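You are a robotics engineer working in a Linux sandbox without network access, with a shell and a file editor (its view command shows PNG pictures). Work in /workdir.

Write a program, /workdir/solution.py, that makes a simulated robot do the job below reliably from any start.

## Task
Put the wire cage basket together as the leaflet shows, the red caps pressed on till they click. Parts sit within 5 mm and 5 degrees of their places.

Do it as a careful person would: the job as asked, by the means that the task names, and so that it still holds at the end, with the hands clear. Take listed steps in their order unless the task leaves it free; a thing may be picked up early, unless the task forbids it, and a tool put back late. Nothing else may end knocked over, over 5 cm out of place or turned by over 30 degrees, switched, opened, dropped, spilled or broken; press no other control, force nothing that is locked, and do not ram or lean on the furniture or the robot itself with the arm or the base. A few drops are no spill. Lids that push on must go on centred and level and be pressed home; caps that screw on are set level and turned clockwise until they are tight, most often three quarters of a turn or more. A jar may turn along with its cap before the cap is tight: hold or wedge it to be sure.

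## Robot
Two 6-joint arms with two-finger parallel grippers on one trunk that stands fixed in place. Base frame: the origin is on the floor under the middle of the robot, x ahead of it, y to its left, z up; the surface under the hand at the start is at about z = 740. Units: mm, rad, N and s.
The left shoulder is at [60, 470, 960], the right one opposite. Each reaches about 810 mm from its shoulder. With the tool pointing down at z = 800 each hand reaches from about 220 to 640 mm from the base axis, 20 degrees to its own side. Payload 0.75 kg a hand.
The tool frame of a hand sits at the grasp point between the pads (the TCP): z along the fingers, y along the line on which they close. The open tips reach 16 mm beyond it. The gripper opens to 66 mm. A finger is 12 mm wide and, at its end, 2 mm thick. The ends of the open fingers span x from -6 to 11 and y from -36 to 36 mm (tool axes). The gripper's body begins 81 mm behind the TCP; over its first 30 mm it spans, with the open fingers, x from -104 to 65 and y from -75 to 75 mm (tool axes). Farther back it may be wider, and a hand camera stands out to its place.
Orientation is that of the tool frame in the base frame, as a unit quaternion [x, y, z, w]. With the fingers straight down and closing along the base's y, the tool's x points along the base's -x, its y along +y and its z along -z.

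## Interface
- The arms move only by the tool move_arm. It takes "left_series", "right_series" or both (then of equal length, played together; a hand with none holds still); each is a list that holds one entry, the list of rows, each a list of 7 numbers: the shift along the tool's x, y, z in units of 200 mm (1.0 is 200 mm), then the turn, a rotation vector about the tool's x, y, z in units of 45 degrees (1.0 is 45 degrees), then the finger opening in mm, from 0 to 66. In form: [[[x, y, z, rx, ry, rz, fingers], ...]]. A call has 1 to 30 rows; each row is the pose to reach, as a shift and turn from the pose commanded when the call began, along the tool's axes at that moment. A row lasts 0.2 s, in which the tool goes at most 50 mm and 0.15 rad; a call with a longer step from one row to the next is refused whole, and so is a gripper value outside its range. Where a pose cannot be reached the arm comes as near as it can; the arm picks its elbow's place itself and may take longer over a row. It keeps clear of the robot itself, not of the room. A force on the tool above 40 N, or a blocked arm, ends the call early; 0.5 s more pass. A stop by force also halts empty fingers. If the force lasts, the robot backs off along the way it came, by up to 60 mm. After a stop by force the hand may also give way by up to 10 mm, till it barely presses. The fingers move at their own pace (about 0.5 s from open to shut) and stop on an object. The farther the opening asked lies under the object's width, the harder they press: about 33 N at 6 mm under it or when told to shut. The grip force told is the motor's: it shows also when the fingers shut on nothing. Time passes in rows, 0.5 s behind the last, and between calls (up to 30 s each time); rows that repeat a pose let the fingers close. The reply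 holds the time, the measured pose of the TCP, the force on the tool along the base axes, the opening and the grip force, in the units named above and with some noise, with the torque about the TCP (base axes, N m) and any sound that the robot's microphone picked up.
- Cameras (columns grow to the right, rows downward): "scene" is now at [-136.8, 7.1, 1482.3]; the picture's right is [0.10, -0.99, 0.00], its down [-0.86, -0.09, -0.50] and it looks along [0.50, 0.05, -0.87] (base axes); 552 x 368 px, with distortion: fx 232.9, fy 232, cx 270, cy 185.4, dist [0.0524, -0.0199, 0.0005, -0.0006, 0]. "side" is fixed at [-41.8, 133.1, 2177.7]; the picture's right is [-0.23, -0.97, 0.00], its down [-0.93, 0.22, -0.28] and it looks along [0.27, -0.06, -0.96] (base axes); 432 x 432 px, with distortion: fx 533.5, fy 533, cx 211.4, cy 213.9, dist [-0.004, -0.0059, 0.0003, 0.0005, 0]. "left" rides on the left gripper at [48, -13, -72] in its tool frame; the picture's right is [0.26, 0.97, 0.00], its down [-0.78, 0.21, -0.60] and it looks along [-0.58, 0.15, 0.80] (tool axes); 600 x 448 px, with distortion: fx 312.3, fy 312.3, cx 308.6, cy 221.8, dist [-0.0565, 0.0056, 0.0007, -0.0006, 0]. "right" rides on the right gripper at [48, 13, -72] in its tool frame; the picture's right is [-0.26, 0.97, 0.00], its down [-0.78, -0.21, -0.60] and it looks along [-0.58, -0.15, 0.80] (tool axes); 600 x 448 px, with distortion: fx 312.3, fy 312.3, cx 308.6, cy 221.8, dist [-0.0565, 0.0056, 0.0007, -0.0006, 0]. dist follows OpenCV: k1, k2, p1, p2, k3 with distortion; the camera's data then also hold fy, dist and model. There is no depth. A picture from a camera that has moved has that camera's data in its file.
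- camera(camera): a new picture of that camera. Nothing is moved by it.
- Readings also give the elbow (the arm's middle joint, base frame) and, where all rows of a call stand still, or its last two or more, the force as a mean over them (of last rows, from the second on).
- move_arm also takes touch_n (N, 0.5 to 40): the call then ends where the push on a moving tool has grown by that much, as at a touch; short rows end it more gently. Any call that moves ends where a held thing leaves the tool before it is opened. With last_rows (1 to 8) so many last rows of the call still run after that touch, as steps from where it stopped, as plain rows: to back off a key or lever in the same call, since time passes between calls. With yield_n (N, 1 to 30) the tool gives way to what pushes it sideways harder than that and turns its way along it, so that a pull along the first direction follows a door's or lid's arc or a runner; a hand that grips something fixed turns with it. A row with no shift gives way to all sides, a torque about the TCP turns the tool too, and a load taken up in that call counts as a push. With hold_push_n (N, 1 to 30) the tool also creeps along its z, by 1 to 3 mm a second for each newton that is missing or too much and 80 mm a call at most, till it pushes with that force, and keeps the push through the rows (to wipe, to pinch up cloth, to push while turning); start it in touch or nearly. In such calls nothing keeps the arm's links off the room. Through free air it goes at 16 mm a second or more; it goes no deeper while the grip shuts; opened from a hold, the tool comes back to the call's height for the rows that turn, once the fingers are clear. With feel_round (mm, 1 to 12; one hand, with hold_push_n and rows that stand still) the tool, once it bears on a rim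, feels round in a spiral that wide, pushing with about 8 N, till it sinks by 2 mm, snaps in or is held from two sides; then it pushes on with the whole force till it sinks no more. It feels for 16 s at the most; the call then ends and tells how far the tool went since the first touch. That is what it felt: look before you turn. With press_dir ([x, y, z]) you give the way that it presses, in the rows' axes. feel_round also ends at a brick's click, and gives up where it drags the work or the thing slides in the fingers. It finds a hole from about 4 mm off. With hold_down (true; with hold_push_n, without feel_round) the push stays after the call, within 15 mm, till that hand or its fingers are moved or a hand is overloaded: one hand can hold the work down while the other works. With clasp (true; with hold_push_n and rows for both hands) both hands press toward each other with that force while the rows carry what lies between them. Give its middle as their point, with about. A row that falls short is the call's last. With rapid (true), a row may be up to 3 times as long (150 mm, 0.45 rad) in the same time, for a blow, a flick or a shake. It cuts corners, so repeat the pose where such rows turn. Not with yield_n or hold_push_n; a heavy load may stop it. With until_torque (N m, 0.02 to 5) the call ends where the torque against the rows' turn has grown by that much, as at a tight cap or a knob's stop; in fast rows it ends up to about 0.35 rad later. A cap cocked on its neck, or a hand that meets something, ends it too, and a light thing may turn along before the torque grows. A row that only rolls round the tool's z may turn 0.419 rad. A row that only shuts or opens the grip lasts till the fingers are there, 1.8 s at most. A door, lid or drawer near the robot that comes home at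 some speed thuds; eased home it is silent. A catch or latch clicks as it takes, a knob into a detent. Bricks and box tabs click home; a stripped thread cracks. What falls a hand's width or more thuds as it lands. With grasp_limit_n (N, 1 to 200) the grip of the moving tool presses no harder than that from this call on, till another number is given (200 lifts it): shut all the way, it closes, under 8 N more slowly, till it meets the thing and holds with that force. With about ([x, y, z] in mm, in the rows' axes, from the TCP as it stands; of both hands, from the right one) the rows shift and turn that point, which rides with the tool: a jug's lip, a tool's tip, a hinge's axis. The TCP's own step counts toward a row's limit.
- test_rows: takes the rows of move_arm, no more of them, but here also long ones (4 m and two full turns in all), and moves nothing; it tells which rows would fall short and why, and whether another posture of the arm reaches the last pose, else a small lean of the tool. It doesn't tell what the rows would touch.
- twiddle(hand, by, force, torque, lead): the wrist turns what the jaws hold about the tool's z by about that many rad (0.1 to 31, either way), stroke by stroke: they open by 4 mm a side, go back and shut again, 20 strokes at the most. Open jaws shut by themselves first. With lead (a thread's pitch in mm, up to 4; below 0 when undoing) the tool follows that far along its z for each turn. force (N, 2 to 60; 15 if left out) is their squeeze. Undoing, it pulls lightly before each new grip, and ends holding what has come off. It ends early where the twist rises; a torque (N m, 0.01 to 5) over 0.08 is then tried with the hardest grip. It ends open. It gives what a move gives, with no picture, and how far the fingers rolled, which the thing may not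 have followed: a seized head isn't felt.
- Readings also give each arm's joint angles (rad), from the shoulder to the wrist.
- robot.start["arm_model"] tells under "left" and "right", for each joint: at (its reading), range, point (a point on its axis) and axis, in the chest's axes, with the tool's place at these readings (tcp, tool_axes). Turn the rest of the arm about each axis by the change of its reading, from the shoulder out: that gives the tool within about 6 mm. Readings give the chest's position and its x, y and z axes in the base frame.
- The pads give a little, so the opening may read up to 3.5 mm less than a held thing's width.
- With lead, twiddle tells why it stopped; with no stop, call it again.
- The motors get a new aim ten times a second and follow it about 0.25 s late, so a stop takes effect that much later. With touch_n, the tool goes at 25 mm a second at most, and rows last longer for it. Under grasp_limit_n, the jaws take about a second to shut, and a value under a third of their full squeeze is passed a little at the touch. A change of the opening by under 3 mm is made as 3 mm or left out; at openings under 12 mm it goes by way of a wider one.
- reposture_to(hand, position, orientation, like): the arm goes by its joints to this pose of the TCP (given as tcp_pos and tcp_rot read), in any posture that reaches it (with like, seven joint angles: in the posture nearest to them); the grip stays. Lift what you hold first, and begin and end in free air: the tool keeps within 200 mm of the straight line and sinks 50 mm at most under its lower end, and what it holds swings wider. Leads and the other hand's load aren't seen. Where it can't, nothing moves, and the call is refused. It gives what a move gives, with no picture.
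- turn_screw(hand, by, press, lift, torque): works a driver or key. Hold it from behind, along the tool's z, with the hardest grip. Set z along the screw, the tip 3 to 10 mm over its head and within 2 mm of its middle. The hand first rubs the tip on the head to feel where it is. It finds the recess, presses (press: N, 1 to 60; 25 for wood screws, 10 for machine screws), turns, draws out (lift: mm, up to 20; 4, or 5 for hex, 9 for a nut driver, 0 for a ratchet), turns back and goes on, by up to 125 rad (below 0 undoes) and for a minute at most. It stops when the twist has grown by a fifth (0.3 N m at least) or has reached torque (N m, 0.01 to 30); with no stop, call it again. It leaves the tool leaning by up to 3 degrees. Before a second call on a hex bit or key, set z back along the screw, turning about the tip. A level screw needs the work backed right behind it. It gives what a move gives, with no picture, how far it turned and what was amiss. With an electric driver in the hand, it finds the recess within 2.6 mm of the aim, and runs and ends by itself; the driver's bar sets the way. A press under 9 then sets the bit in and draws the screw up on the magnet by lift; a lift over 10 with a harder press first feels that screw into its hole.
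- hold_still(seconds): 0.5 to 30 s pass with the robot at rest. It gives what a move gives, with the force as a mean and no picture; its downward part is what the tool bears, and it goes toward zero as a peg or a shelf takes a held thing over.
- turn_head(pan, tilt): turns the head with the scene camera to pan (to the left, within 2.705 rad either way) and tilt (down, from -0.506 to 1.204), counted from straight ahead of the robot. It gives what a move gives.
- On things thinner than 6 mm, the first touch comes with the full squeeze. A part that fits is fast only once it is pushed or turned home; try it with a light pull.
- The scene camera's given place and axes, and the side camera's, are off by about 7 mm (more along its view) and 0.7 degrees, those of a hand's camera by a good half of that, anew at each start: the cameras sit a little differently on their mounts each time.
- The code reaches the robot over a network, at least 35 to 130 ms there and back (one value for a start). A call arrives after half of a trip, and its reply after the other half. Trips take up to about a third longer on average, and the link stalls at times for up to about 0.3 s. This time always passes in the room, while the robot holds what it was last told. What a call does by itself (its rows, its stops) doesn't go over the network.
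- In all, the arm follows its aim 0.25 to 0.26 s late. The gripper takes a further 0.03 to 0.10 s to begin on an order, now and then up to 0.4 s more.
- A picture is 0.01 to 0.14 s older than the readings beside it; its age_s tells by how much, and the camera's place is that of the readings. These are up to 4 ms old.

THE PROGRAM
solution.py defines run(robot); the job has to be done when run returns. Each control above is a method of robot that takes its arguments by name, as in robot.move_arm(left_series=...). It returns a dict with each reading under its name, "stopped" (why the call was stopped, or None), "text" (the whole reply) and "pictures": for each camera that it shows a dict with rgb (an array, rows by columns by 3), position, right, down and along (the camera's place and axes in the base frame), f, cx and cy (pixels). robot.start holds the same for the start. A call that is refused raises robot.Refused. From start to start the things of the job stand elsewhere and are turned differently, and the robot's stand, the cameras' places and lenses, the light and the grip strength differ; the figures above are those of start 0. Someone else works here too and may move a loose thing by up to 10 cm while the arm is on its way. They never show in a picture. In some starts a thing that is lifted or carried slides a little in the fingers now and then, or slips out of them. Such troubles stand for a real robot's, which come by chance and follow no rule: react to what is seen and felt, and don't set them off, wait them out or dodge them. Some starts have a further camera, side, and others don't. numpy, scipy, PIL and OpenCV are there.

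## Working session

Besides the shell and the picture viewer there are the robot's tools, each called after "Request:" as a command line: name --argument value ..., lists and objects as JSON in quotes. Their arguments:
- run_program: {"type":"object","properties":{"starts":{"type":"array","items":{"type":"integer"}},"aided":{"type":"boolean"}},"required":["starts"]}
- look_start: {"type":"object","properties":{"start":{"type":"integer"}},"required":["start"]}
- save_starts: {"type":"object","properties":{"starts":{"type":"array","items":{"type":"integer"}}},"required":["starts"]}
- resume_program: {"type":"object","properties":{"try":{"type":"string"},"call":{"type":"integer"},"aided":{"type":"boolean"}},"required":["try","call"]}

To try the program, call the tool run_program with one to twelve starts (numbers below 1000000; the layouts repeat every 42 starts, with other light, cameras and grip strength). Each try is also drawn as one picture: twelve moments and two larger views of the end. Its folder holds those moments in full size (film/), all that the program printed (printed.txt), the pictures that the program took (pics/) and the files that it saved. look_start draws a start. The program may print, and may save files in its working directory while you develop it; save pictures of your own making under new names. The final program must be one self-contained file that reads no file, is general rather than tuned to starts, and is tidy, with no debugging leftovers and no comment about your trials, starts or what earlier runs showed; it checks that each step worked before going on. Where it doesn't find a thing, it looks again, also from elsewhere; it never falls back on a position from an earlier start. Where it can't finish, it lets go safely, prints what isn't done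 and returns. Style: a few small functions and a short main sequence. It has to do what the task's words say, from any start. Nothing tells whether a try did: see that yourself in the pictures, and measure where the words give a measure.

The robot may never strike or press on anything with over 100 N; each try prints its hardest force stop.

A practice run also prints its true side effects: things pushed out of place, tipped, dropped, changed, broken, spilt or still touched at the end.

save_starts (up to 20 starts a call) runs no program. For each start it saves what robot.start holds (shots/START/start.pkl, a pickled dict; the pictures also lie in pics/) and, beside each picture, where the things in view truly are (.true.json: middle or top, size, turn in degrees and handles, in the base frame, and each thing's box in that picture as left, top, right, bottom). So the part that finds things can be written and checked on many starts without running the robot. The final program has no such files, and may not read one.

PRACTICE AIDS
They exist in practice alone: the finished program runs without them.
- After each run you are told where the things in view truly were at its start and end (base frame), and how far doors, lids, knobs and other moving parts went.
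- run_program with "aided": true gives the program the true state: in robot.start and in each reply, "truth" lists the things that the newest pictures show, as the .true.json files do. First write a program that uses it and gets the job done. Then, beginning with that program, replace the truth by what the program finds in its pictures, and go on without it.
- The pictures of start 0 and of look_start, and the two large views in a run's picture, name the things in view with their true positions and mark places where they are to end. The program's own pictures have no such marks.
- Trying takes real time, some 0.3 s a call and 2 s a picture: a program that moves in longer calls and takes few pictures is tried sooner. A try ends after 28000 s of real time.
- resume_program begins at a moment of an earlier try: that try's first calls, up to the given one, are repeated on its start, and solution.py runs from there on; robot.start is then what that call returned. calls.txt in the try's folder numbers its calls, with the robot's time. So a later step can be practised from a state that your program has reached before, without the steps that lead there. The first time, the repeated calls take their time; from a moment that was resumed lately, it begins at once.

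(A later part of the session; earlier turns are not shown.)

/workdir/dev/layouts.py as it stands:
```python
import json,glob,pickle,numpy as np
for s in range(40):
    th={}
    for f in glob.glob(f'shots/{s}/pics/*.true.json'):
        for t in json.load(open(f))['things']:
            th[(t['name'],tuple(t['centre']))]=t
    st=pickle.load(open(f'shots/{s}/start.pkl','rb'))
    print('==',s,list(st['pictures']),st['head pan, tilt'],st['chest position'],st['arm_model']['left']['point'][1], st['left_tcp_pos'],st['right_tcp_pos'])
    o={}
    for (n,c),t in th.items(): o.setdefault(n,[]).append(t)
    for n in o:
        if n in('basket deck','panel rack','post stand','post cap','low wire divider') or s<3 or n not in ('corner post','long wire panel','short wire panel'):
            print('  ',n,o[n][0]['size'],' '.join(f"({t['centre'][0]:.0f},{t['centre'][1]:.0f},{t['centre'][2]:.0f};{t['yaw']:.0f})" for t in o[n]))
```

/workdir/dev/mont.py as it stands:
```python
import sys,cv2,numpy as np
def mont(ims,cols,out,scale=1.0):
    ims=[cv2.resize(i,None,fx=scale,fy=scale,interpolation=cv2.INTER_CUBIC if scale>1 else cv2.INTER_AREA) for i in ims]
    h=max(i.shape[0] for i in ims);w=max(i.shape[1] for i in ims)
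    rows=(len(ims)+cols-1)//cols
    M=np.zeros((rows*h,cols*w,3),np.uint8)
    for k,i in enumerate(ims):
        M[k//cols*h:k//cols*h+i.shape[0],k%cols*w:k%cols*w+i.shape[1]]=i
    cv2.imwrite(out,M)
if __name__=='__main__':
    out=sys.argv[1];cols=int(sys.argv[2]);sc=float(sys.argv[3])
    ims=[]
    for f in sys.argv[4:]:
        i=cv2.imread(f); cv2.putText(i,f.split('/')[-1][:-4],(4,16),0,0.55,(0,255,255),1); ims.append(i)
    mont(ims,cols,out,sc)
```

View /workdir/pics/m.png

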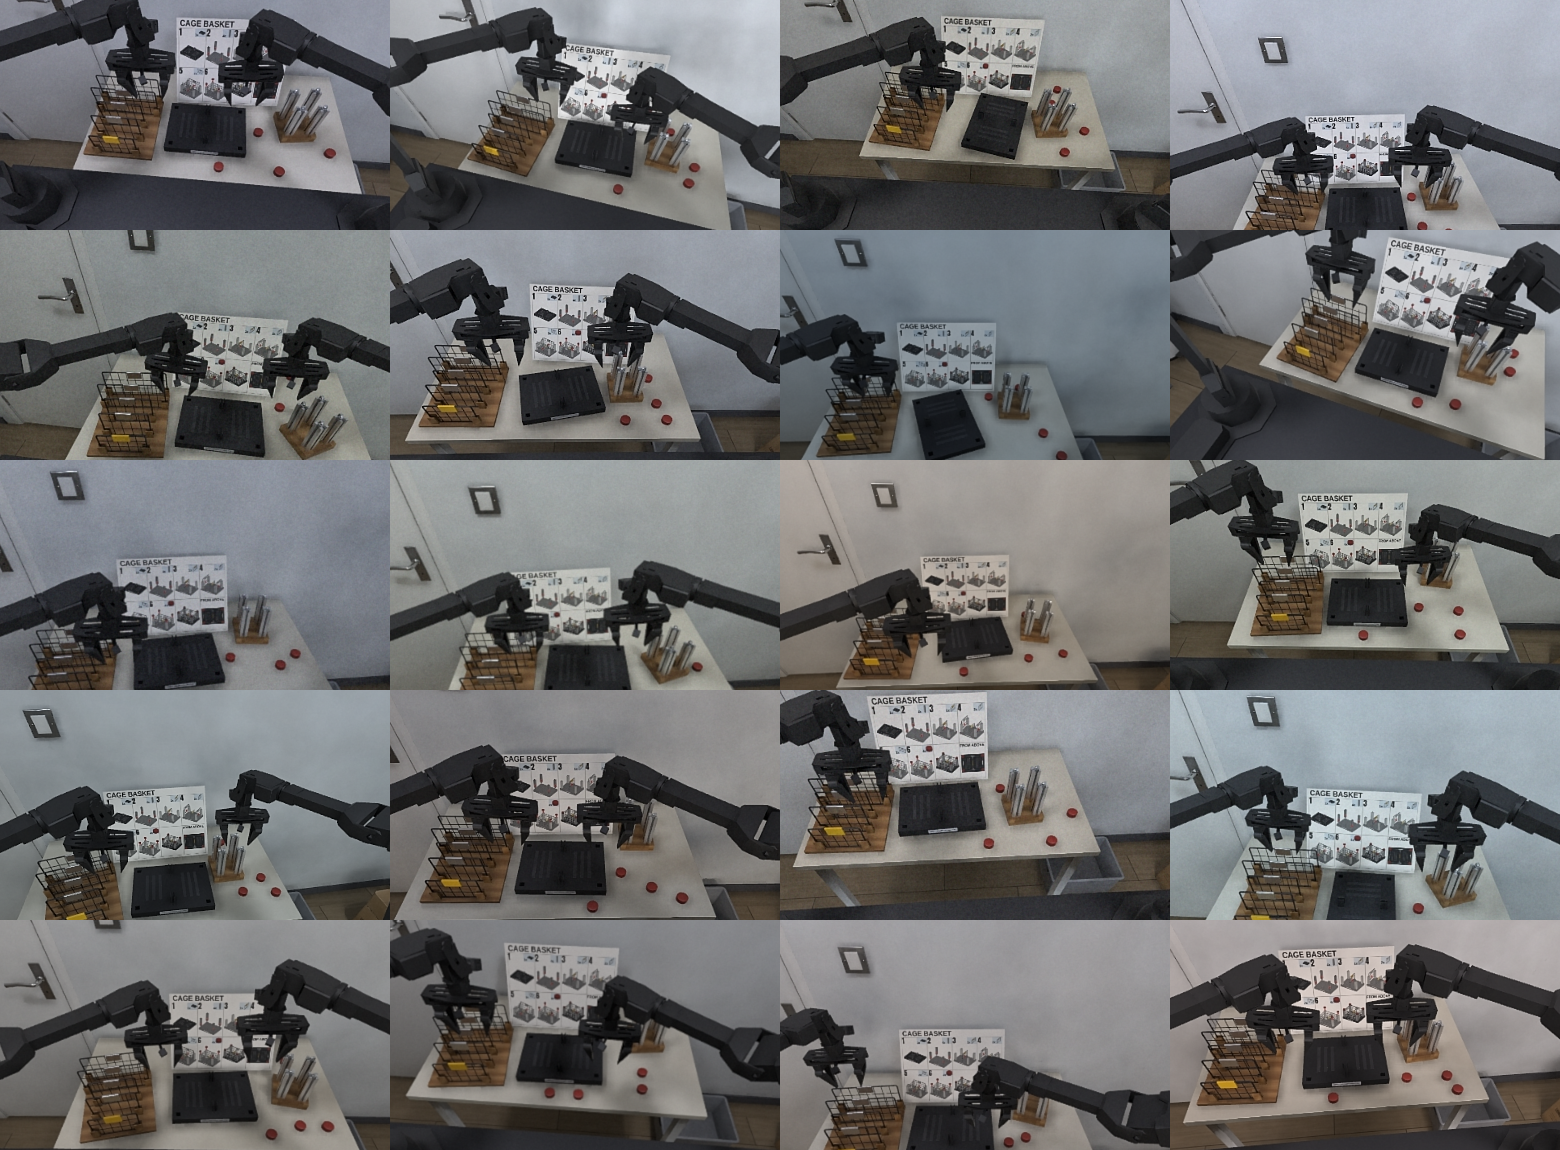

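```bash
cd /workdir; python3 dev/layouts.py | tail -n +146 | grep -v -e divider -e '^==' | sed -e 's/\[[^]]*\]//' -e 's/basket deck/\nD/' -e 's/post cap/C/' -e 's/panel rack/R/' -e 's/post stand/S/' | tr -s ' ' | tr -d '\n' | sed 's/D /\nD /g'; echo
cat > dev/base0.py <<'E'
import numpy as np, pickle, cv2
from scipy.spatial.transform import Rotation as Rot, Slerp
def T(R=None,p=None):
    M=np.eye(4)
    if R is not None: M[:3,:3]=R
    if p is not None: M[:3,3]=p
    return M
def rz(d): return Rot.from_euler('z',d,degrees=True).as_matrix()
def ry(d): return Rot.from_euler('y',d,degrees=True).as_matrix()
def rx(d): return Rot.from_euler('x',d,degrees=True).as_matrix()
DOWN=np.diag([-1.,1,-1])
LOG=[]
class Arm:
    def __init__(s,robot,side):
        s.r=robot;s.side=side;s.last=robot.start;s.cmd=s.pose();s.grip=66
    def pose(s):
        return T(Rot.from_quat(s.last[s.side+'_tcp_rot']).as_matrix(),s.last[s.side+'_tcp_pos'])
    def go(s,M,grip=None,step=40,astep=0.14,hold=0,**kw):
        if grip is not None: s.grip=grip
        D=np.linalg.inv(s.cmd)@M
        rv=Rot.from_matrix(D[:3,:3]).as_rotvec();p=D[:3,3]
        n=max(1,int(np.ceil(max(np.linalg.norm(p)/step,np.linalg.norm(rv)/astep))))
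        rows=[[*(p*min(1,k/n)/200),*(rv*min(1,k/n)/(np.pi/4)),s.grip] for k in range(1,n+1+hold)]
        s.last=s.r.move_arm(**{s.side+'_series':[[[float(x) for x in r] for r in rows]]},**kw)
        s.cmd=M.copy()
        P=s.pose()
        print(s.side,'t',s.last['time'],'cmd',M[:3,3].round(1),'err',(P[:3,3]-M[:3,3]).round(1),np.degrees(Rot.from_matrix(P[:3,:3]@M[:3,:3].T).as_rotvec()).round(1),'F',s.last[s.side+'_contact_force'],s.last['stopped'],list(s.last['pictures']))
        return s.last
    def shot(s,name,cam=None):
        r=s.r.camera(camera=cam or s.side)
        LOG.append((name,r))
        cv2.imwrite(name+'.png',r['pictures'][cam or s.side]['rgb'][:,:,::-1])
        return r
E
cat dev/base0.py > solution.py; cat >> solution.py <<'E'
def run(robot):
    L=Arm(robot,'left');R=Arm(robot,'right')
    print([a for a in dir(robot) if not a.startswith('_')])
    L.go(T(DOWN,[330,400,1050]))
    r=L.shot('a0'); print(r['text']); print(r.keys())
    R.go(T(ry(-30)@DOWN,[560,0,1000]));R.shot('a1'); print(R.last['text'])
    R.go(T(ry(-30)@DOWN,[600,100,990]));R.shot('a2')
    R.go(T(ry(-30)@DOWN,[600,-60,990]));R.shot('a3')
    R.go(T(ry(-20)@DOWN,[570,-60,900]));R.shot('a4')
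    R.go(T(ry(-20)@DOWN,[570,100,900]));R.shot('a5')
    R.go(T(DOWN,[330,0,900]));R.shot('a6')
    R.go(T(DOWN,[330,-100,820]));R.shot('a7')
    R.go(T(DOWN,[330,10,840]));R.shot('a8')
    R.go(T(DOWN,[330,-200,960]))
    R.go(T(DOWN,[420,-298,940]));R.shot('a9')
    R.go(T(ry(25)@DOWN,[440,-298,940]));R.shot('b0')
    R.go(T(DOWN,[340,-298,940]))
    R.go(T(ry(-30)@DOWN,[370,-298,840]));R.shot('b1')
    R.go(T(DOWN,[265,-258,800]));R.shot('b2')
    L.go(T(DOWN,[230,326,900]));L.shot('b3')
    L.go(T(DOWN,[230,326,930]))
    L.go(T(DOWN,[400,326,930]));L.shot('b4')
    R.shot('b5','scene')
    pickle.dump(LOG,open('log.pkl','wb'))
E
```

```text
 R (450,338,765;-82) 
D (506,95,774;-94) C (372,-214,749;141) (323,175,749;-143) (350,-148,749;149) (340,-51,749;161) R (473,421,765;-92) 
D (494,-41,774;-95) C (414,-275,749;-82) (312,-259,749;91) (393,-458,749;-24) (319,-157,749;-151) S (540,-289,755;-89) R (453,285,765;-92) 
D (554,-16,774;-87) C (373,-302,749;90) (757,-357,749;151) (555,-224,749;9) (382,-94,749;88) R (506,299,765;-96) 
D (469,65,774;-93) C (313,81,749;-166) (330,-151,749;144) (428,-130,749;88) (534,-360,749;29) S (552,-223,755;-84) R (444,416,765;-93) 
D (452,-105,774;-90) C (292,-121,749;-46) (415,-470,749;-180) (716,-380,749;-9) (317,-303,749;140) R (469,265,765;-96) S (427,-359,755;-93) 
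D (430,125,774;-90) C (602,-237,749;154) (347,-144,749;94) (426,-304,749;147) (270,-13,749;-93) S (450,-176,755;-87) R (415,427,765;-88) 
D (534,94,774;-89) C (408,-109,749;2) (495,-310,749;70) (376,-326,749;34) (585,-108,749;-75) R (492,412,765;-86) S (621,-222,755;-83) 
D (497,5,774;-83) C (323,-203,749;-108) (584,-343,749;145) (354,-342,749;-98) (304,-18,749;126) S (469,-296,755;-97) R (448,363,765;-86) 
D (419,27,774;92) C (261,-88,749;-5) (321,-324,749;-120) (665,-149,749;-119) (281,-182,749;-55) R (418,331,765;-87) S (479,-240,755;-66) 
D (493,-105,774;-91) C (330,-39,749;-102) (331,-261,749;60) (719,-341,749;9) (365,-407,749;-142) R (468,232,765;-86) S (532,-401,755;-83) 
D (451,29,774;-88) C (324,-372,749;-95) (306,-276,749;-96) (362,-177,749;-122) (273,-163,749;104) R (394,347,765;-92) S (484,-274,755;-106) 
D (515,4,774;-89) C (421,-376,749;62) (359,-228,749;60) (337,-368,749;-124) (632,-413,749;84) S (512,-273,755;-89) R (442,325,765;-88) 
D (567,-17,774;-101) C (706,-439,749;42) (503,-344,749;-156) (460,-421,749;62) (639,-410,749;-124) 
D (407,64,774;-87) C (333,-195,749;144) (263,-173,749;156) (280,-272,749;-49) (351,-364,749;149) S (457,-221,755;-83) R (397,373,765;-91) 
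D (496,-17,774;-90) C (427,-381,749;-36) (323,-57,749;-123) (408,-231,749;-145) (760,-290,749;33) R (434,316,765;-89) S (554,-254,755;-84) 
D (444,-80,774;-3) C (340,-275,749;-108) (404,-335,749;-37) (667,-383,749;142) (439,-462,749;-10) R (456,219,765;-87) leaflet (734,-44,873;-94)
```

Request:
run_program --starts '[0]' --aided true

```text
start 0: the program ran to its end; ended at 28 s after 34 calls; force stops 0; side effects: none; picture: runs/004_start0/film.png
truly, at the start (base frame, mm): basket deck middle [438.0, 8.0, 774.0], turned -90.0 degrees; corner post middle [518.0, -288.0, 825.0], turned -82.0 degrees; corner post middle [527.0, -359.0, 825.0], turned -82.0 degrees; corner post middle [438.0, -298.0, 825.0], turned -82.0 degrees; corner post middle [448.0, -370.0, 825.0], turned -82.0 degrees; long wire panel middle [561.0, 325.0, 813.0], turned -90.0 degrees; long wire panel middle [496.0, 325.0, 813.0], turned -90.0 degrees; short wire panel middle [431.0, 326.0, 813.0], turned -90.0 degrees; short wire panel middle [366.0, 326.0, 813.0], turned -90.0 degrees; low wire divider middle [301.0, 326.0, 800.0], turned -90.0 degrees; post cap middle [446.0, -193.0, 749.0], turned 41.0 degrees; post cap middle [278.0, -258.0, 749.0], turned 125.0 degrees; post cap middle [277.0, -46.0, 749.0], turned -138.0 degrees; post cap middle [372.0, -446.0, 749.0], turned 6.0 degrees; panel rack middle [430.0, 326.0, 765.0], turned -90.0 degrees; post stand middle [483.0, -329.0, 755.0], turned -82.0 degrees
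truly, at the end (base frame, mm): basket deck middle [438.0, 8.0, 774.0], turned -90.0 degrees; corner post middle [518.0, -288.0, 825.0], turned -82.0 degrees; corner post middle [527.0, -359.0, 825.0], turned -82.0 degrees; corner post middle [438.0, -298.0, 825.0], turned -82.0 degrees; corner post middle [448.0, -370.0, 825.0], turned -82.0 degrees; long wire panel middle [561.0, 325.0, 813.0], turned -90.0 degrees; long wire panel middle [496.0, 325.0, 813.0], turned -90.0 degrees; short wire panel middle [431.0, 326.0, 813.0], turned -90.0 degrees; short wire panel middle [366.0, 326.0, 813.0], turned -90.0 degrees; low wire divider middle [301.0, 326.0, 800.0], turned -90.0 degrees; post cap middle [446.0, -193.0, 749.0], turned 41.0 degrees; post cap middle [278.0, -258.0, 749.0], turned 125.0 degrees; post cap middle [277.0, -46.0, 749.0], turned -138.0 degrees; post cap middle [372.0, -446.0, 749.0], turned 6.0 degrees; panel rack middle [430.0, 326.0, 765.0], turned -90.0 degrees; post stand middle [483.0, -329.0, 755.0], turned -82.0 degrees
]
left_wrist_torque: [0.02, -0.03, -0.04]
left_grip_width: 66.1
left_grip_force: 0.0
left_joint angles: [0.257, -0.248, 0.0, 1.873, 0.007, 1.524, 0.255]
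left_elbow: [45.1, 473.9, 1265.0]
right_tcp_pos: [467.3, -35.2, 1006.7]
right_tcp_rot: [0.0, 0.989, 0.002, 0.15]
right_contact_force: [-3.6, -5.2, -1.2]
right_wrist_torque: [0.14, -0.04, 0.02]
right_grip_width: 66.1
right_grip_force: 0.1
right_joint angles: [0.894, 0.925, 0.0, 0.291, -0.232, 1.728, 0.833]
right_elbow: [232.1, -255.1, 1092.9]
right hand out of reach, approached as far as the arm can: row 4 (row 4: the arm is stretched; short by 22.0 mm and 0.052 rad)
right joints allow a turn about the tool's z of: [2.094, -3.84]
chest position: [-0.1, -0.0, 959.9]
chest axes: [[1.0, 0.0, 0.0], [0.0, 1.0, 0.0], [0.0, 0.0, 1.0]]
head pan, tilt: [0.101, 1.049]
right t 4.6 cmd [600. 100. 990.] err [-132.2 -135.    16.8] [ 0.1 12.8  0.1] F [-1.4, -2.0, 0.7] None []
right t 6.5 cmd [600. -60. 990.] err [-129.1 -135.3    6.1] [-0.6 13.6 -0.3] F [5.8, 4.2, 1.5] None []
right t 7.8 cmd [570. -60. 900.] err [-148.7 -136.7   26.5] [ 0.2 12.7 -0.1] F [1.8, 2.0, 1.4] None []
right t 9.6 cmd [570. 100. 900.] err [-153.4 -135.6   25.3] [ 0.1 12.9  0.2] F [-6.2, -5.9, -1.8] None []
right t 11.6 cmd [330.   0. 900.] err [-140.2 -135.8   73.7] [-0.3 12.2  0. ] F [3.0, 5.4, -0.1] None []
right t 13.1 cmd [ 330. -100.  820.] err [-160.8 -136.    77.2] [-0.3 12.4  0.1] F [3.5, 4.5, -1.1] None []
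right t 14.4 cmd [330.  10. 840.] err [-155.4 -140.7   78.2] [ 0.1 12.1  0.1] F [-2.1, -2.5, -0.4] None []
right t 16.5 cmd [ 330. -200.  960.] err [-128.7 -134.    73.3] [ 0.5 12.5  0. ] F [2.0, 1.7, 0.4] None []
right t 17.9 cmd [ 420. -298.  940.] err [-139.1 -135.1   54.7] [ 0.8 12.9  0. ] F [-2.8, -0.5, -0.2] None []
right t 19.4 cmd [ 440. -298.  940.] err [-138.7 -135.8   51.4] [ 0.5 12.4  0.3] F [-3.9, -0.8, -0.4] None []
right t 20.9 cmd [ 340. -298.  940.] err [-134.8 -135.    72.9] [ 0.8 12.9 -0.1] F [2.4, 0.3, 1.3] None []
right t 22.3 cmd [ 370. -298.  840.] err [-158.1 -135.4   69.4] [ 0.8 12.8 -0.2] F [2.0, 1.5, 0.7] None []
right t 23.4 cmd [ 265. -258.  800.] err [ -96.  -162.   100.2] [ 0.5 -6.3 -0.2] F [-0.8, -1.2, -0.9] None []
left t 25.1 cmd [230. 326. 900.] err [ 1.8 -1.8  4. ] [-0.5 -0.3 -0.1] F [0.6, -0.2, 1.6] None []
left t 26.0 cmd [230. 326. 930.] err [-2.1  0.3 -4.6] [0.1 0.5 0. ] F [1.1, -0.6, -3.2] None []
left t 27.6 cmd [400. 326. 930.] err [-2.8 -0.4 -1.5] [-0.2  0.1 -0.1] F [-3.7, 1.7, -1.3] None []
```

```bash
cd /workdir; ls runs/004_start0 runs/004_start0/pics | head -70 | tr '\n' ' '; head -c 1500 runs/004_start0/printed.txt; head -5 runs/004_start0/calls.txt; cd runs/004_start0; python3 ../../dev/mont.py ../../pics/m.png 2 1.3 a1.png b3.png b4.png b5.png
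```

```text
runs/004_start0: a0.png a1.png a2.png a3.png a4.png a5.png a6.png a7.png a8.png a9.png b0.png b1.png b2.png b3.png b4.png b5.png calls.txt film film.png log.pkl pics printed.txt solution.py  runs/004_start0/pics: 000_left.json 000_left.png 000_right.json 000_right.png 000_scene.json 000_scene.png 000_side.json 000_side.png 002_left.json 002_left.png 004_right.json 004_right.png 006_right.json 006_right.png 009_right.json 009_right.png 011_right.json 011_right.png 013_right.json 013_right.png 016_right.json 016_right.png 018_right.json 018_right.png 020_right.json 020_right.png 024_right.json 024_right.png 026_right.json 026_right.png 029_right.json 029_right.png 032_right.json 032_right.png 034_left.json 034_left.png 037_left.json 037_left.png 038_scene.json 038_scene.png ['Refused', 'start']
left t 1.8 cmd [ 330.  400. 1050.] err [ 3.1 -3.3  0. ] [-0.2  0.3  0. ] F [4.9, -1.6, 1.7] None []
taken
dict_keys(['stopped', 'text', 'taken', 'truth', 'pictures'])
right t 3.7 cmd [ 560.    0. 1000.] err [-92.7 -35.2   6.7] [ 0.2 12.8  0.1] F [-3.6, -5.2, -1.2] None []
time: 3.7
left_tcp_pos: [332.6, 397.1, 1049.5]
left_tcp_rot: [0.001, 1.0, -0.003, -0.004]
left_contact_force: [3.6, -0.7, 0.7]
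left_wrist_torque: [0.02, -0.03, -0.04]
left_grip_width: 66.1
left_grip_force: 0.0
left_joint angles: [0.257, -0.248, 0.0, 1.873, 0.007, 1.524, 0.255]
left_elbow: [45.1, 473.9, 1265.0]
right_tcp_pos: [467.3, -35.2, 1006.7]
right_tcp_rot: [0.0, 0.989, 0.002, 0.15]
right_contact_force: [-3.6, -5.2, -1.2]
right_wrist_torque: [0.14, -0.04, 0.02]
right_grip_width: 66.1
right_grip_force: 0.1
right_joint angles: [0.894, 0.925, 0.0, 0.291, -0.232, 1.728, 0.833]
right_elbow: [232.1, -255.1, 1092.9]
right hand out of reach, approached as far as the arm can: row 4 (row 4: the arm is stretched; short by 22.0 mm and 0.052 rad)
right joints allow a turn about the tool's z of: [2.094, -3.84]
chest position: [-0.1, -0.0, 959.9]
chest axes: [[1.0, 0.0, 0.0], [0.0, 1.0, 0.0], [0.0, 0.0, 1.0]]
head pan, tilt: [0.101, 1.049]
right t 4.6 cmd [600. 100. 990.] err [-132.2 -135.    16.8] [ 0.1 12.8  0.1] F [-1.4, -2.0, 0.7] None []
right t 6.5 cmd [600. -60. 990.] err [-129.1 -135.3    6.1] [-0.6 13.6 -0.3] F [5.8, 4.2, 1.5] None []
right t 7.8 cmd [570. -60. 900.] err [-148.7 -136.7   1 1.8 s move_arm
2 1.9 s camera
3 3.7 s move_arm
4 3.8 s camera
5 4.6 s move_arm
```

View /workdir/pics/m.png

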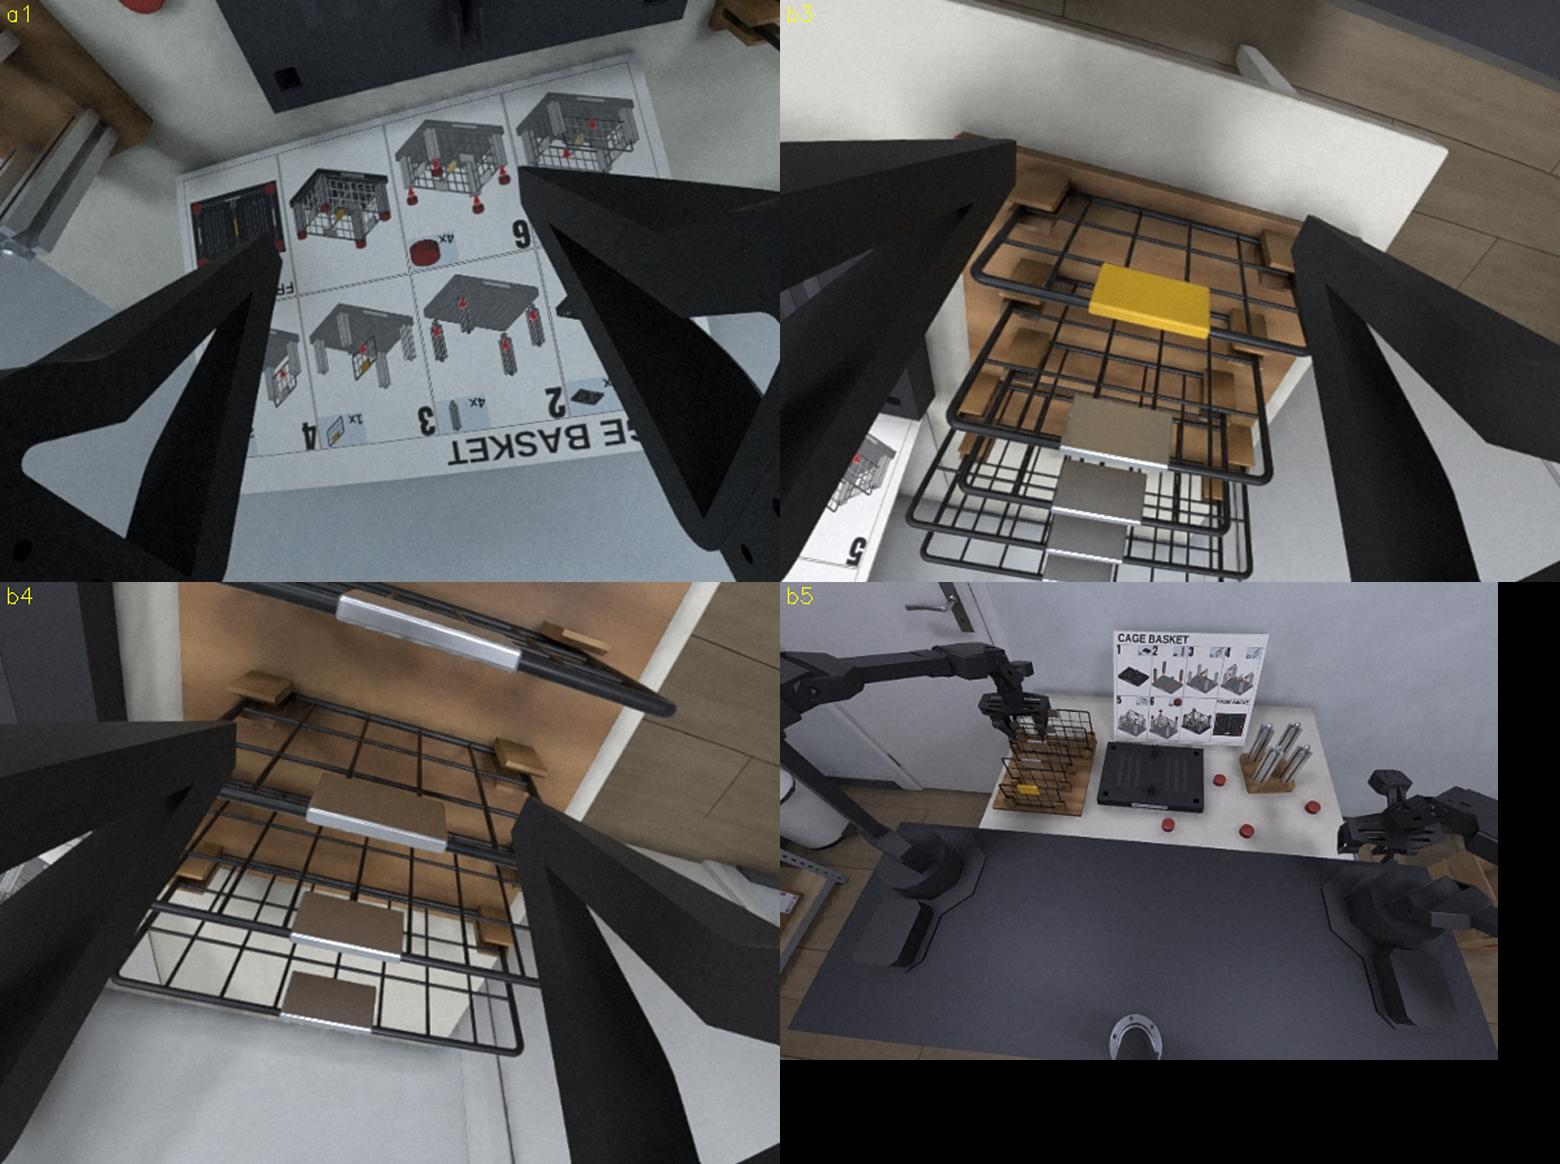

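```bash
cd /workdir; cat >> dev/base0.py <<'E'
SH={'left':np.array([60,470,960.]),'right':np.array([60,-470,960.])}
L1=np.hypot(300,60);A1=np.arctan2(60,300);L2=300.;L3=199.8
def ik(side,M):
    W=M[:3,3]-L3*M[:3,2]-SH[side]
    h=np.arctan2(W[1],W[0]);r=np.hypot(W[0],W[1]);d=np.linalg.norm(W)
    c=(d*d-L1*L1-L2*L2)/(2*L1*L2)
    if abs(c)>1: return None
    b=np.arccos(c)
    a=np.arctan2(r,W[2])-np.arctan2(L2*np.sin(b),L1+L2*np.cos(b))
    R3=Rot.from_euler('ZY',[h,a+b]).as_matrix()
    e=Rot.from_matrix(R3.T@M[:3,:3]).as_euler('ZYZ')
    s=1 if side=='right' else -1
    return np.array([s*h,a-A1,b+A1,s*e[0],e[1],s*e[2]])
CAMP={'left':np.array([48,-13,-72.]),'right':np.array([48,13,-72.])}
CAMR={'left':np.array([[.26,.97,0],[-.78,.21,-.6],[-.58,.15,.8]]).T,'right':np.array([[-.26,.97,0],[-.78,-.21,-.6],[-.58,-.15,.8]]).T}
def view(side,target,dist,yaw,tilt):
    R=rz(yaw)@ry(-tilt)@DOWN
    c=np.array(target)-dist*(R@CAMR[side][:,2])
    return T(R,c-R@CAMP[side])
E
cat > dev/ex2.py <<'E'
V=[('right',view('right',[720,-70,900],190,15,15),'a1'),
('right',view('right',[690,-90,820],170,15,10),'a2'),
('right',view('right',[690,30,820],210,25,15),'a3'),
('right',view('right',[438,8,774],260,15,-15),'a4'),
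('right',view('right',[360,8,790],130,60,0),'a5'),
('right',view('right',[360,8,800],130,15,-30),'a6'),
('right',view('right',[350,-120,770],125,15,-25),'a7'),
('right',T(DOWN,[330,-200,960]),None),
('right',view('right',[438,-298,903],135,15,-35),'a8'),
('right',view('right',[438,-298,903],125,45,-25),'a9'),
('right',T(DOWN,[380,-298,940]),None),
('right',T(DOWN,[390,-295,900]),'b0'),
('right',T(DOWN,[380,-298,940]),None),
('right',T(rz(60)@DOWN,[420,-420,940]),None),
('right',T(rz(60)@DOWN,[420,-420,900]),'b1'),
('right',T(rz(60)@DOWN,[400,-440,940]),None),
('right',T(DOWN,[280,-258,940]),None),
('right',T(DOWN,[270,-258,790]),'b2'),
]
def run(robot):
    A={'left':Arm(robot,'left'),'right':Arm(robot,'right')}
    A['left'].go(T(DOWN,[330,400,1050]))
    for s,M,n in V:
        A[s].go(M)
        if n: A[s].shot(n)
    pickle.dump(LOG,open('log.pkl','wb'))
if __name__=='__main__':
    for s,M,n in V: print(n,M[:3,3].round(),None if ik(s,M) is None else ik(s,M).round(2))
    print(ik('left',T(Rot.from_quat([0.001, 1.0, 0.006, -0.004]).as_matrix(),[311.2, 168.3, 1048.9])))
    print(ik('right',T(Rot.from_quat([0.0, 0.989, 0.002, 0.15]).as_matrix(),[467.3, -35.2, 1006.7])))
E
cat dev/base0.py dev/ex2.py > solution.py; python3 solution.py
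```

```text
a1 [638. -76. 961.] None
a2 [628. -94. 874.] None
a3 [595.   6. 894.] None
a4 [369.  17. 932.] None
a5 [341. -12. 822.] [ 1.02  0.79  1.14  0.    1.21 -0.03]
a6 [351.  12. 841.] None
a7 [ 338. -117.  806.] [0.81 0.79 1.27 0.22 1.46 0.48]
None [ 330. -200.  960.] [ 0.79  0.12  1.76 -0.    1.26  0.79]
a8 [ 432. -292.  950.] [0.41 0.65 1.08 0.09 2.01 0.16]
a9 [ 427. -301.  939.] [ 0.49  0.49  1.34 -0.12  1.73 -0.29]
None [ 380. -298.  940.] [0.49 0.09 1.87 0.   1.18 0.49]
b0 [ 390. -295.  900.] [0.49 0.17 1.9  0.   1.07 0.49]
None [ 380. -298.  940.] [0.49 0.09 1.87 0.   1.18 0.49]
None [ 420. -420.  940.] [ 0.14  0.09  1.87  0.    1.18 -0.91]
b1 [ 420. -420.  900.] [ 0.14  0.15  1.94  0.    1.05 -0.91]
None [ 400. -440.  940.] [ 0.09  0.02  1.96  0.    1.16 -0.96]
None [ 280. -258.  940.] [ 0.77 -0.09  2.09  0.    1.14  0.77]
b2 [ 270. -258.  790.] [0.79 0.24 2.3  0.   0.6  0.79]
[ 8.77262441e-01  1.19917696e-01  1.45750699e+00 -1.53347724e-03
  1.57850816e+00  8.75261610e-01]
[ 0.89486471  0.91222273  0.31389534 -0.2334096   1.71650793  0.83767972]
```

```bash
cd /workdir; cat >> dev/base0.py <<'E'
def view2(side,target,dist,R):
    c=np.array(target)-dist*(R@CAMR[side][:,2])
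    return T(R,c-R@CAMP[side])
E
cat > dev/ex2.py <<'E'
V=[
('right',view('right',[420,8,774],250,60,-5),'a4'),
('right',view('right',[360,8,790],130,60,0),'a5'),
('right',view('right',[360,8,800],120,15,-5),'a6'),
('right',T(DOWN,[340,-110,850]),None),
('right',view('right',[350,-120,770],125,15,-25),'a7'),
('right',T(DOWN,[330,-200,960]),None),
('right',view('right',[438,-298,903],135,15,-35),'a8'),
('right',view('right',[438,-298,903],110,45,-25),'a9'),
('right',T(DOWN,[380,-298,940]),None),
('right',T(DOWN,[390,-295,900]),'b0'),
('right',T(DOWN,[380,-298,940]),None),
('right',T(rz(60)@DOWN,[420,-420,940]),None),
('right',T(rz(60)@DOWN,[420,-420,900]),'b1'),
('right',T(rz(60)@DOWN,[400,-440,940]),None),
('right',T(DOWN,[280,-258,940]),None),
('right',T(DOWN,[270,-258,790]),'b2'),
('right',T(DOWN,[330,-200,1000]),None),
('right',T(rz(35)@ry(-60)@DOWN@rz(160),[480,-150,1020]),None),
('right',view2('right',[725,-80,900],200,rz(25)@ry(-85)@DOWN@rz(165)),'a1'),
('right',view2('right',[690,-100,820],190,rz(15)@ry(-80)@DOWN@rz(165)),'a2'),
('right',view2('right',[690,50,860],220,rz(35)@ry(-85)@DOWN@rz(165)),'a3'),
]
def run(robot):
    A={'left':Arm(robot,'left'),'right':Arm(robot,'right')}
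    A['left'].go(T(DOWN,[330,400,1050]))
    for s,M,n in V:
        A[s].go(M)
        if n: A[s].shot(n)
    pickle.dump(LOG,open('log.pkl','wb'))
if __name__=='__main__':
    for s,M,n in V: print(n,M[:3,3].round(),None if ik(s,M) is None else ik(s,M).round(2))
E
cat dev/base0.py dev/ex2.py > solution.py; python3 solution.py
```

```text
a4 [356. -54. 910.] [ 0.96  0.66  1.07 -0.01  1.49 -0.09]
a5 [341. -12. 822.] [ 1.02  0.79  1.14  0.    1.21 -0.03]
a6 [340.   8. 826.] [1.02 0.92 0.89 0.06 1.4  0.75]
None [ 340. -110.  850.] [ 0.91  0.49  1.59 -0.    1.06  0.91]
a7 [ 338. -117.  806.] [0.81 0.79 1.27 0.22 1.46 0.48]
None [ 330. -200.  960.] [ 0.79  0.12  1.76 -0.    1.26  0.79]
a8 [ 432. -292.  950.] [0.41 0.65 1.08 0.09 2.01 0.16]
a9 [ 430. -301.  924.] [ 0.49  0.51  1.35 -0.12  1.7  -0.29]
None [ 380. -298.  940.] [0.49 0.09 1.87 0.   1.18 0.49]
b0 [ 390. -295.  900.] [0.49 0.17 1.9  0.   1.07 0.49]
None [ 380. -298.  940.] [0.49 0.09 1.87 0.   1.18 0.49]
None [ 420. -420.  940.] [ 0.14  0.09  1.87  0.    1.18 -0.91]
b1 [ 420. -420.  900.] [ 0.14  0.15  1.94  0.    1.05 -0.91]
None [ 400. -440.  940.] [ 0.09  0.02  1.96  0.    1.16 -0.96]
None [ 280. -258.  940.] [ 0.77 -0.09  2.09  0.    1.14  0.77]
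b2 [ 270. -258.  790.] [0.79 0.24 2.3  0.   0.6  0.79]
None [ 330. -200. 1000.] [0.79 0.09 1.66 0.   1.39 0.79]
None [ 480. -150. 1020.] [ 0.67  0.09  1.94 -0.69  0.08 -2.77]
a1 [ 651. -113.  977.] [ 0.59  0.69  1.43 -2.82  0.49 -0.54]
a2 [ 624. -116.  897.] [ 0.68  0.79  1.5  -2.43  0.66 -0.79]
a3 [610.  -4. 951.] [ 0.74  0.83  1.26 -2.85  0.45 -0.52]
```

```bash
cd /workdir; python3 - <<'E'
s=open('dev/ex2.py').read()
s=s.replace("('right',T(rz(35)@ry(-60)@DOWN@rz(160),[480,-150,1020]),None),","('right',T(rz(25)@ry(-85)@DOWN@rz(165),[560,-160,1060]),'repo'),")
s=s.replace("('right',T(DOWN,[330,-200,1000]),None),","('right',T(DOWN,[330,-200,1060]),None),")
s=s.replace("""        A[s].go(M)
""","""        if n=='repo':
            A[s].last=robot.reposture_to(hand=s,position=M[:3,3].tolist(),orientation=Rot.from_matrix(M[:3,:3]).as_quat().tolist());A[s].cmd=M;print(A[s].last['text']);continue
        A[s].go(M)
""")
open('dev/ex2.py','w').write(s)
E
cat dev/base0.py dev/ex2.py > solution.py
```

```text
(no output)
```

Request:
run_program --starts '[0]' --aided true

```text
start 0: the program ran to its end; ended at 37 s after 34 calls; force stops 0; side effects: none; picture: runs/005_start0/film.png
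truly, at the start (base frame, mm): basket deck middle [438.0, 8.0, 774.0], turned -90.0 degrees; corner post middle [518.0, -288.0, 825.0], turned -82.0 degrees; corner post middle [527.0, -359.0, 825.0], turned -82.0 degrees; corner post middle [438.0, -298.0, 825.0], turned -82.0 degrees; corner post middle [448.0, -370.0, 825.0], turned -82.0 degrees; long wire panel middle [561.0, 325.0, 813.0], turned -90.0 degrees; long wire panel middle [496.0, 325.0, 813.0], turned -90.0 degrees; short wire panel middle [431.0, 326.0, 813.0], turned -90.0 degrees; short wire panel middle [366.0, 326.0, 813.0], turned -90.0 degrees; low wire divider middle [301.0, 326.0, 800.0], turned -90.0 degrees; post cap middle [446.0, -193.0, 749.0], turned 41.0 degrees; post cap middle [278.0, -258.0, 749.0], turned 125.0 degrees; post cap middle [277.0, -46.0, 749.0], turned -138.0 degrees; post cap middle [372.0, -446.0, 749.0], turned 6.0 degrees; panel rack middle [430.0, 326.0, 765.0], turned -90.0 degrees; post stand middle [483.0, -329.0, 755.0], turned -82.0 degrees
truly, at the end (base frame, mm): basket deck middle [438.0, 8.0, 774.0], turned -90.0 degrees; corner post middle [518.0, -288.0, 825.0], turned -82.0 degrees; corner post middle [527.0, -359.0, 825.0], turned -82.0 degrees; corner post middle [438.0, -298.0, 825.0], turned -82.0 degrees; corner post middle [448.0, -370.0, 825.0], turned -82.0 degrees; long wire panel middle [561.0, 325.0, 813.0], turned -90.0 degrees; long wire panel middle [496.0, 325.0, 813.0], turned -90.0 degrees; short wire panel middle [431.0, 326.0, 813.0], turned -90.0 degrees; short wire panel middle [366.0, 326.0, 813.0], turned -90.0 degrees; low wire divider middle [301.0, 326.0, 800.0], turned -90.0 degrees; post cap middle [446.0, -193.0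, 749.0], turned 41.0 degrees; post cap middle [278.0, -258.0, 749.0], turned 125.0 degrees; post cap middle [277.0, -46.0, 749.0], turned -138.0 degrees; post cap middle [372.0, -446.0, 749.0], turned 6.0 degrees; leaflet middle [684.0, -63.0, 873.0], turned -88.0 degrees; panel rack middle [430.0, 326.0, 765.0], turned -90.0 degrees
 None []
right t 8.6 cmd [ 340. -110.  850.] err [ 0.2  1.1 -7. ] [-0.5  0.5  0.1] F [3.7, 5.2, -1.7] None []
right t 10.0 cmd [ 338.5 -117.1  805.7] err [-0.2  0.2  3.2] [ 0.4 -0.5 -0.2] F [-5.2, -3.3, 0.4] None []
right t 11.7 cmd [ 330. -200.  960.] err [ 0.4  3.  -2.3] [0.  0.7 0.3] F [4.4, 4.6, 0.6] None []
right t 13.3 cmd [ 432.1 -292.1  949.9] err [-1.2 -0.5  0.7] [ 0.7 -0.2 -0.3] F [-7.0, -2.1, -1.3] None []
right t 14.8 cmd [ 430.2 -300.9  924.2] err [ 0.   0.8 -7. ] [ 0.2  1.3 -0.6] F [6.7, 3.1, -1.4] None []
right t 16.9 cmd [ 380. -298.  940.] err [ 1.4  1.3 -4.1] [0.1 0.9 0.1] F [4.9, 3.4, -0.4] None []
right t 17.9 cmd [ 390. -295.  900.] err [0.9 3.4 4.5] [ 0.7 -0.2  0.2] F [0.4, 0.1, 1.7] None []
right t 19.0 cmd [ 380. -298.  940.] err [-1.2  0.  -8.6] [-0.1  1.1  0.1] F [2.2, 0.5, -2.7] None []
right t 21.2 cmd [ 420. -420.  940.] err [-3.8  2.3 -3.3] [ 0.8  0.7 -0.1] F [-2.4, -0.5, -1.3] None []
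right t 22.0 cmd [ 420. -420.  900.] err [-0.4  2.5  4.2] [ 0.9 -0.3  0.1] F [1.0, 0.6, 2.3] None []
right t 23.1 cmd [ 400. -440.  940.] err [ 1.2  2.  -6.2] [0.8 0.5 0.1] F [5.0, 0.8, -0.6] None []
right t 25.3 cmd [ 280. -258.  940.] err [-3.4 -1.2 -1.1] [0.3 0.2 0.2] F [-2.5, -2.7, -1.2] None []
right t 26.7 cmd [ 270. -258.  790.] err [0.4 4.4 5.5] [ 0.7 -0.5 -0.1] F [1.3, -0.7, 2.4] None []
right t 29.0 cmd [ 330. -200. 1060.] err [-3.1 -1.   2. ] [0.5 0.  0. ] F [-3.1, -4.0, -3.1] None []
time: 32.1
left_tcp_pos: [331.3, 397.5, 1049.7]
left_tcp_rot: [0.0, 1.0, -0.003, -0.004]
left_contact_force: [0.8, -0.8, 0.8]
left_wrist_torque: [-0.01, 0.05, 0.01]
left_grip_width: 66.1
left_grip_force: 0.1
left_joint angles: [0.255, -0.253, 0.0, 1.878, 0.007, 1.524, 0.255]
left_elbow: [42.9, 473.9, 1265.0]
right_tcp_pos: [558.7, -158.0, 1055.1]
right_tcp_rot: [0.696, 0.256, 0.668, -0.061]
right_contact_force: [0.7, 0.4, 2.7]
right_wrist_torque: [0.02, 0.09, 0.03]
right_grip_width: 66.1
right_grip_force: 0.1
right_joint angles: [0.618, 0.267, 0.0, 1.861, 0.377, -0.487, 2.56]
right_elbow: [170.8, -391.0, 1234.0]
chest position: [-0.1, -0.0, 959.9]
chest axes: [[1.0, 0.0, 0.0], [0.0, 1.0, 0.0], [0.0, 0.0, 1.0]]
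head pan, tilt: [0.101, 1.049]
right t 33.5 cmd [ 650.6 -113.4  977.5] err [ -3.5   0.2 -12.3] [-0.6  1.4  0.1] F [-5.1, -2.4, 0.9] None []
right t 34.9 cmd [ 624.4 -116.4  897. ] err [ 0.  -1.1 -7.2] [-0.4  0.8  0.2] F [0.0, 0.2, 2.0] None []
right t 36.4 cmd [610.3  -4.3 950.8] err [ -0.4  -2.8 -12.3] [-1.   0.9 -0.6] F [-6.1, -4.4, 0.7] None []
```

```bash
cd /workdir; cd $(ls -d runs/* | tail -1); pwd; python3 ../../dev/mont.py ../../pics/m.png 2 1.3 a4.png a5.png a6.png a7.png;  python3 ../../dev/mont.py ../../pics/m2.png 2 1.3 a8.png a9.png b0.png b2.png; python3 ../../dev/mont.py ../../pics/m3.png 2 1.3 a1.png a2.png a3.png b1.png
```

```text
/workdir/runs/005_start0
```

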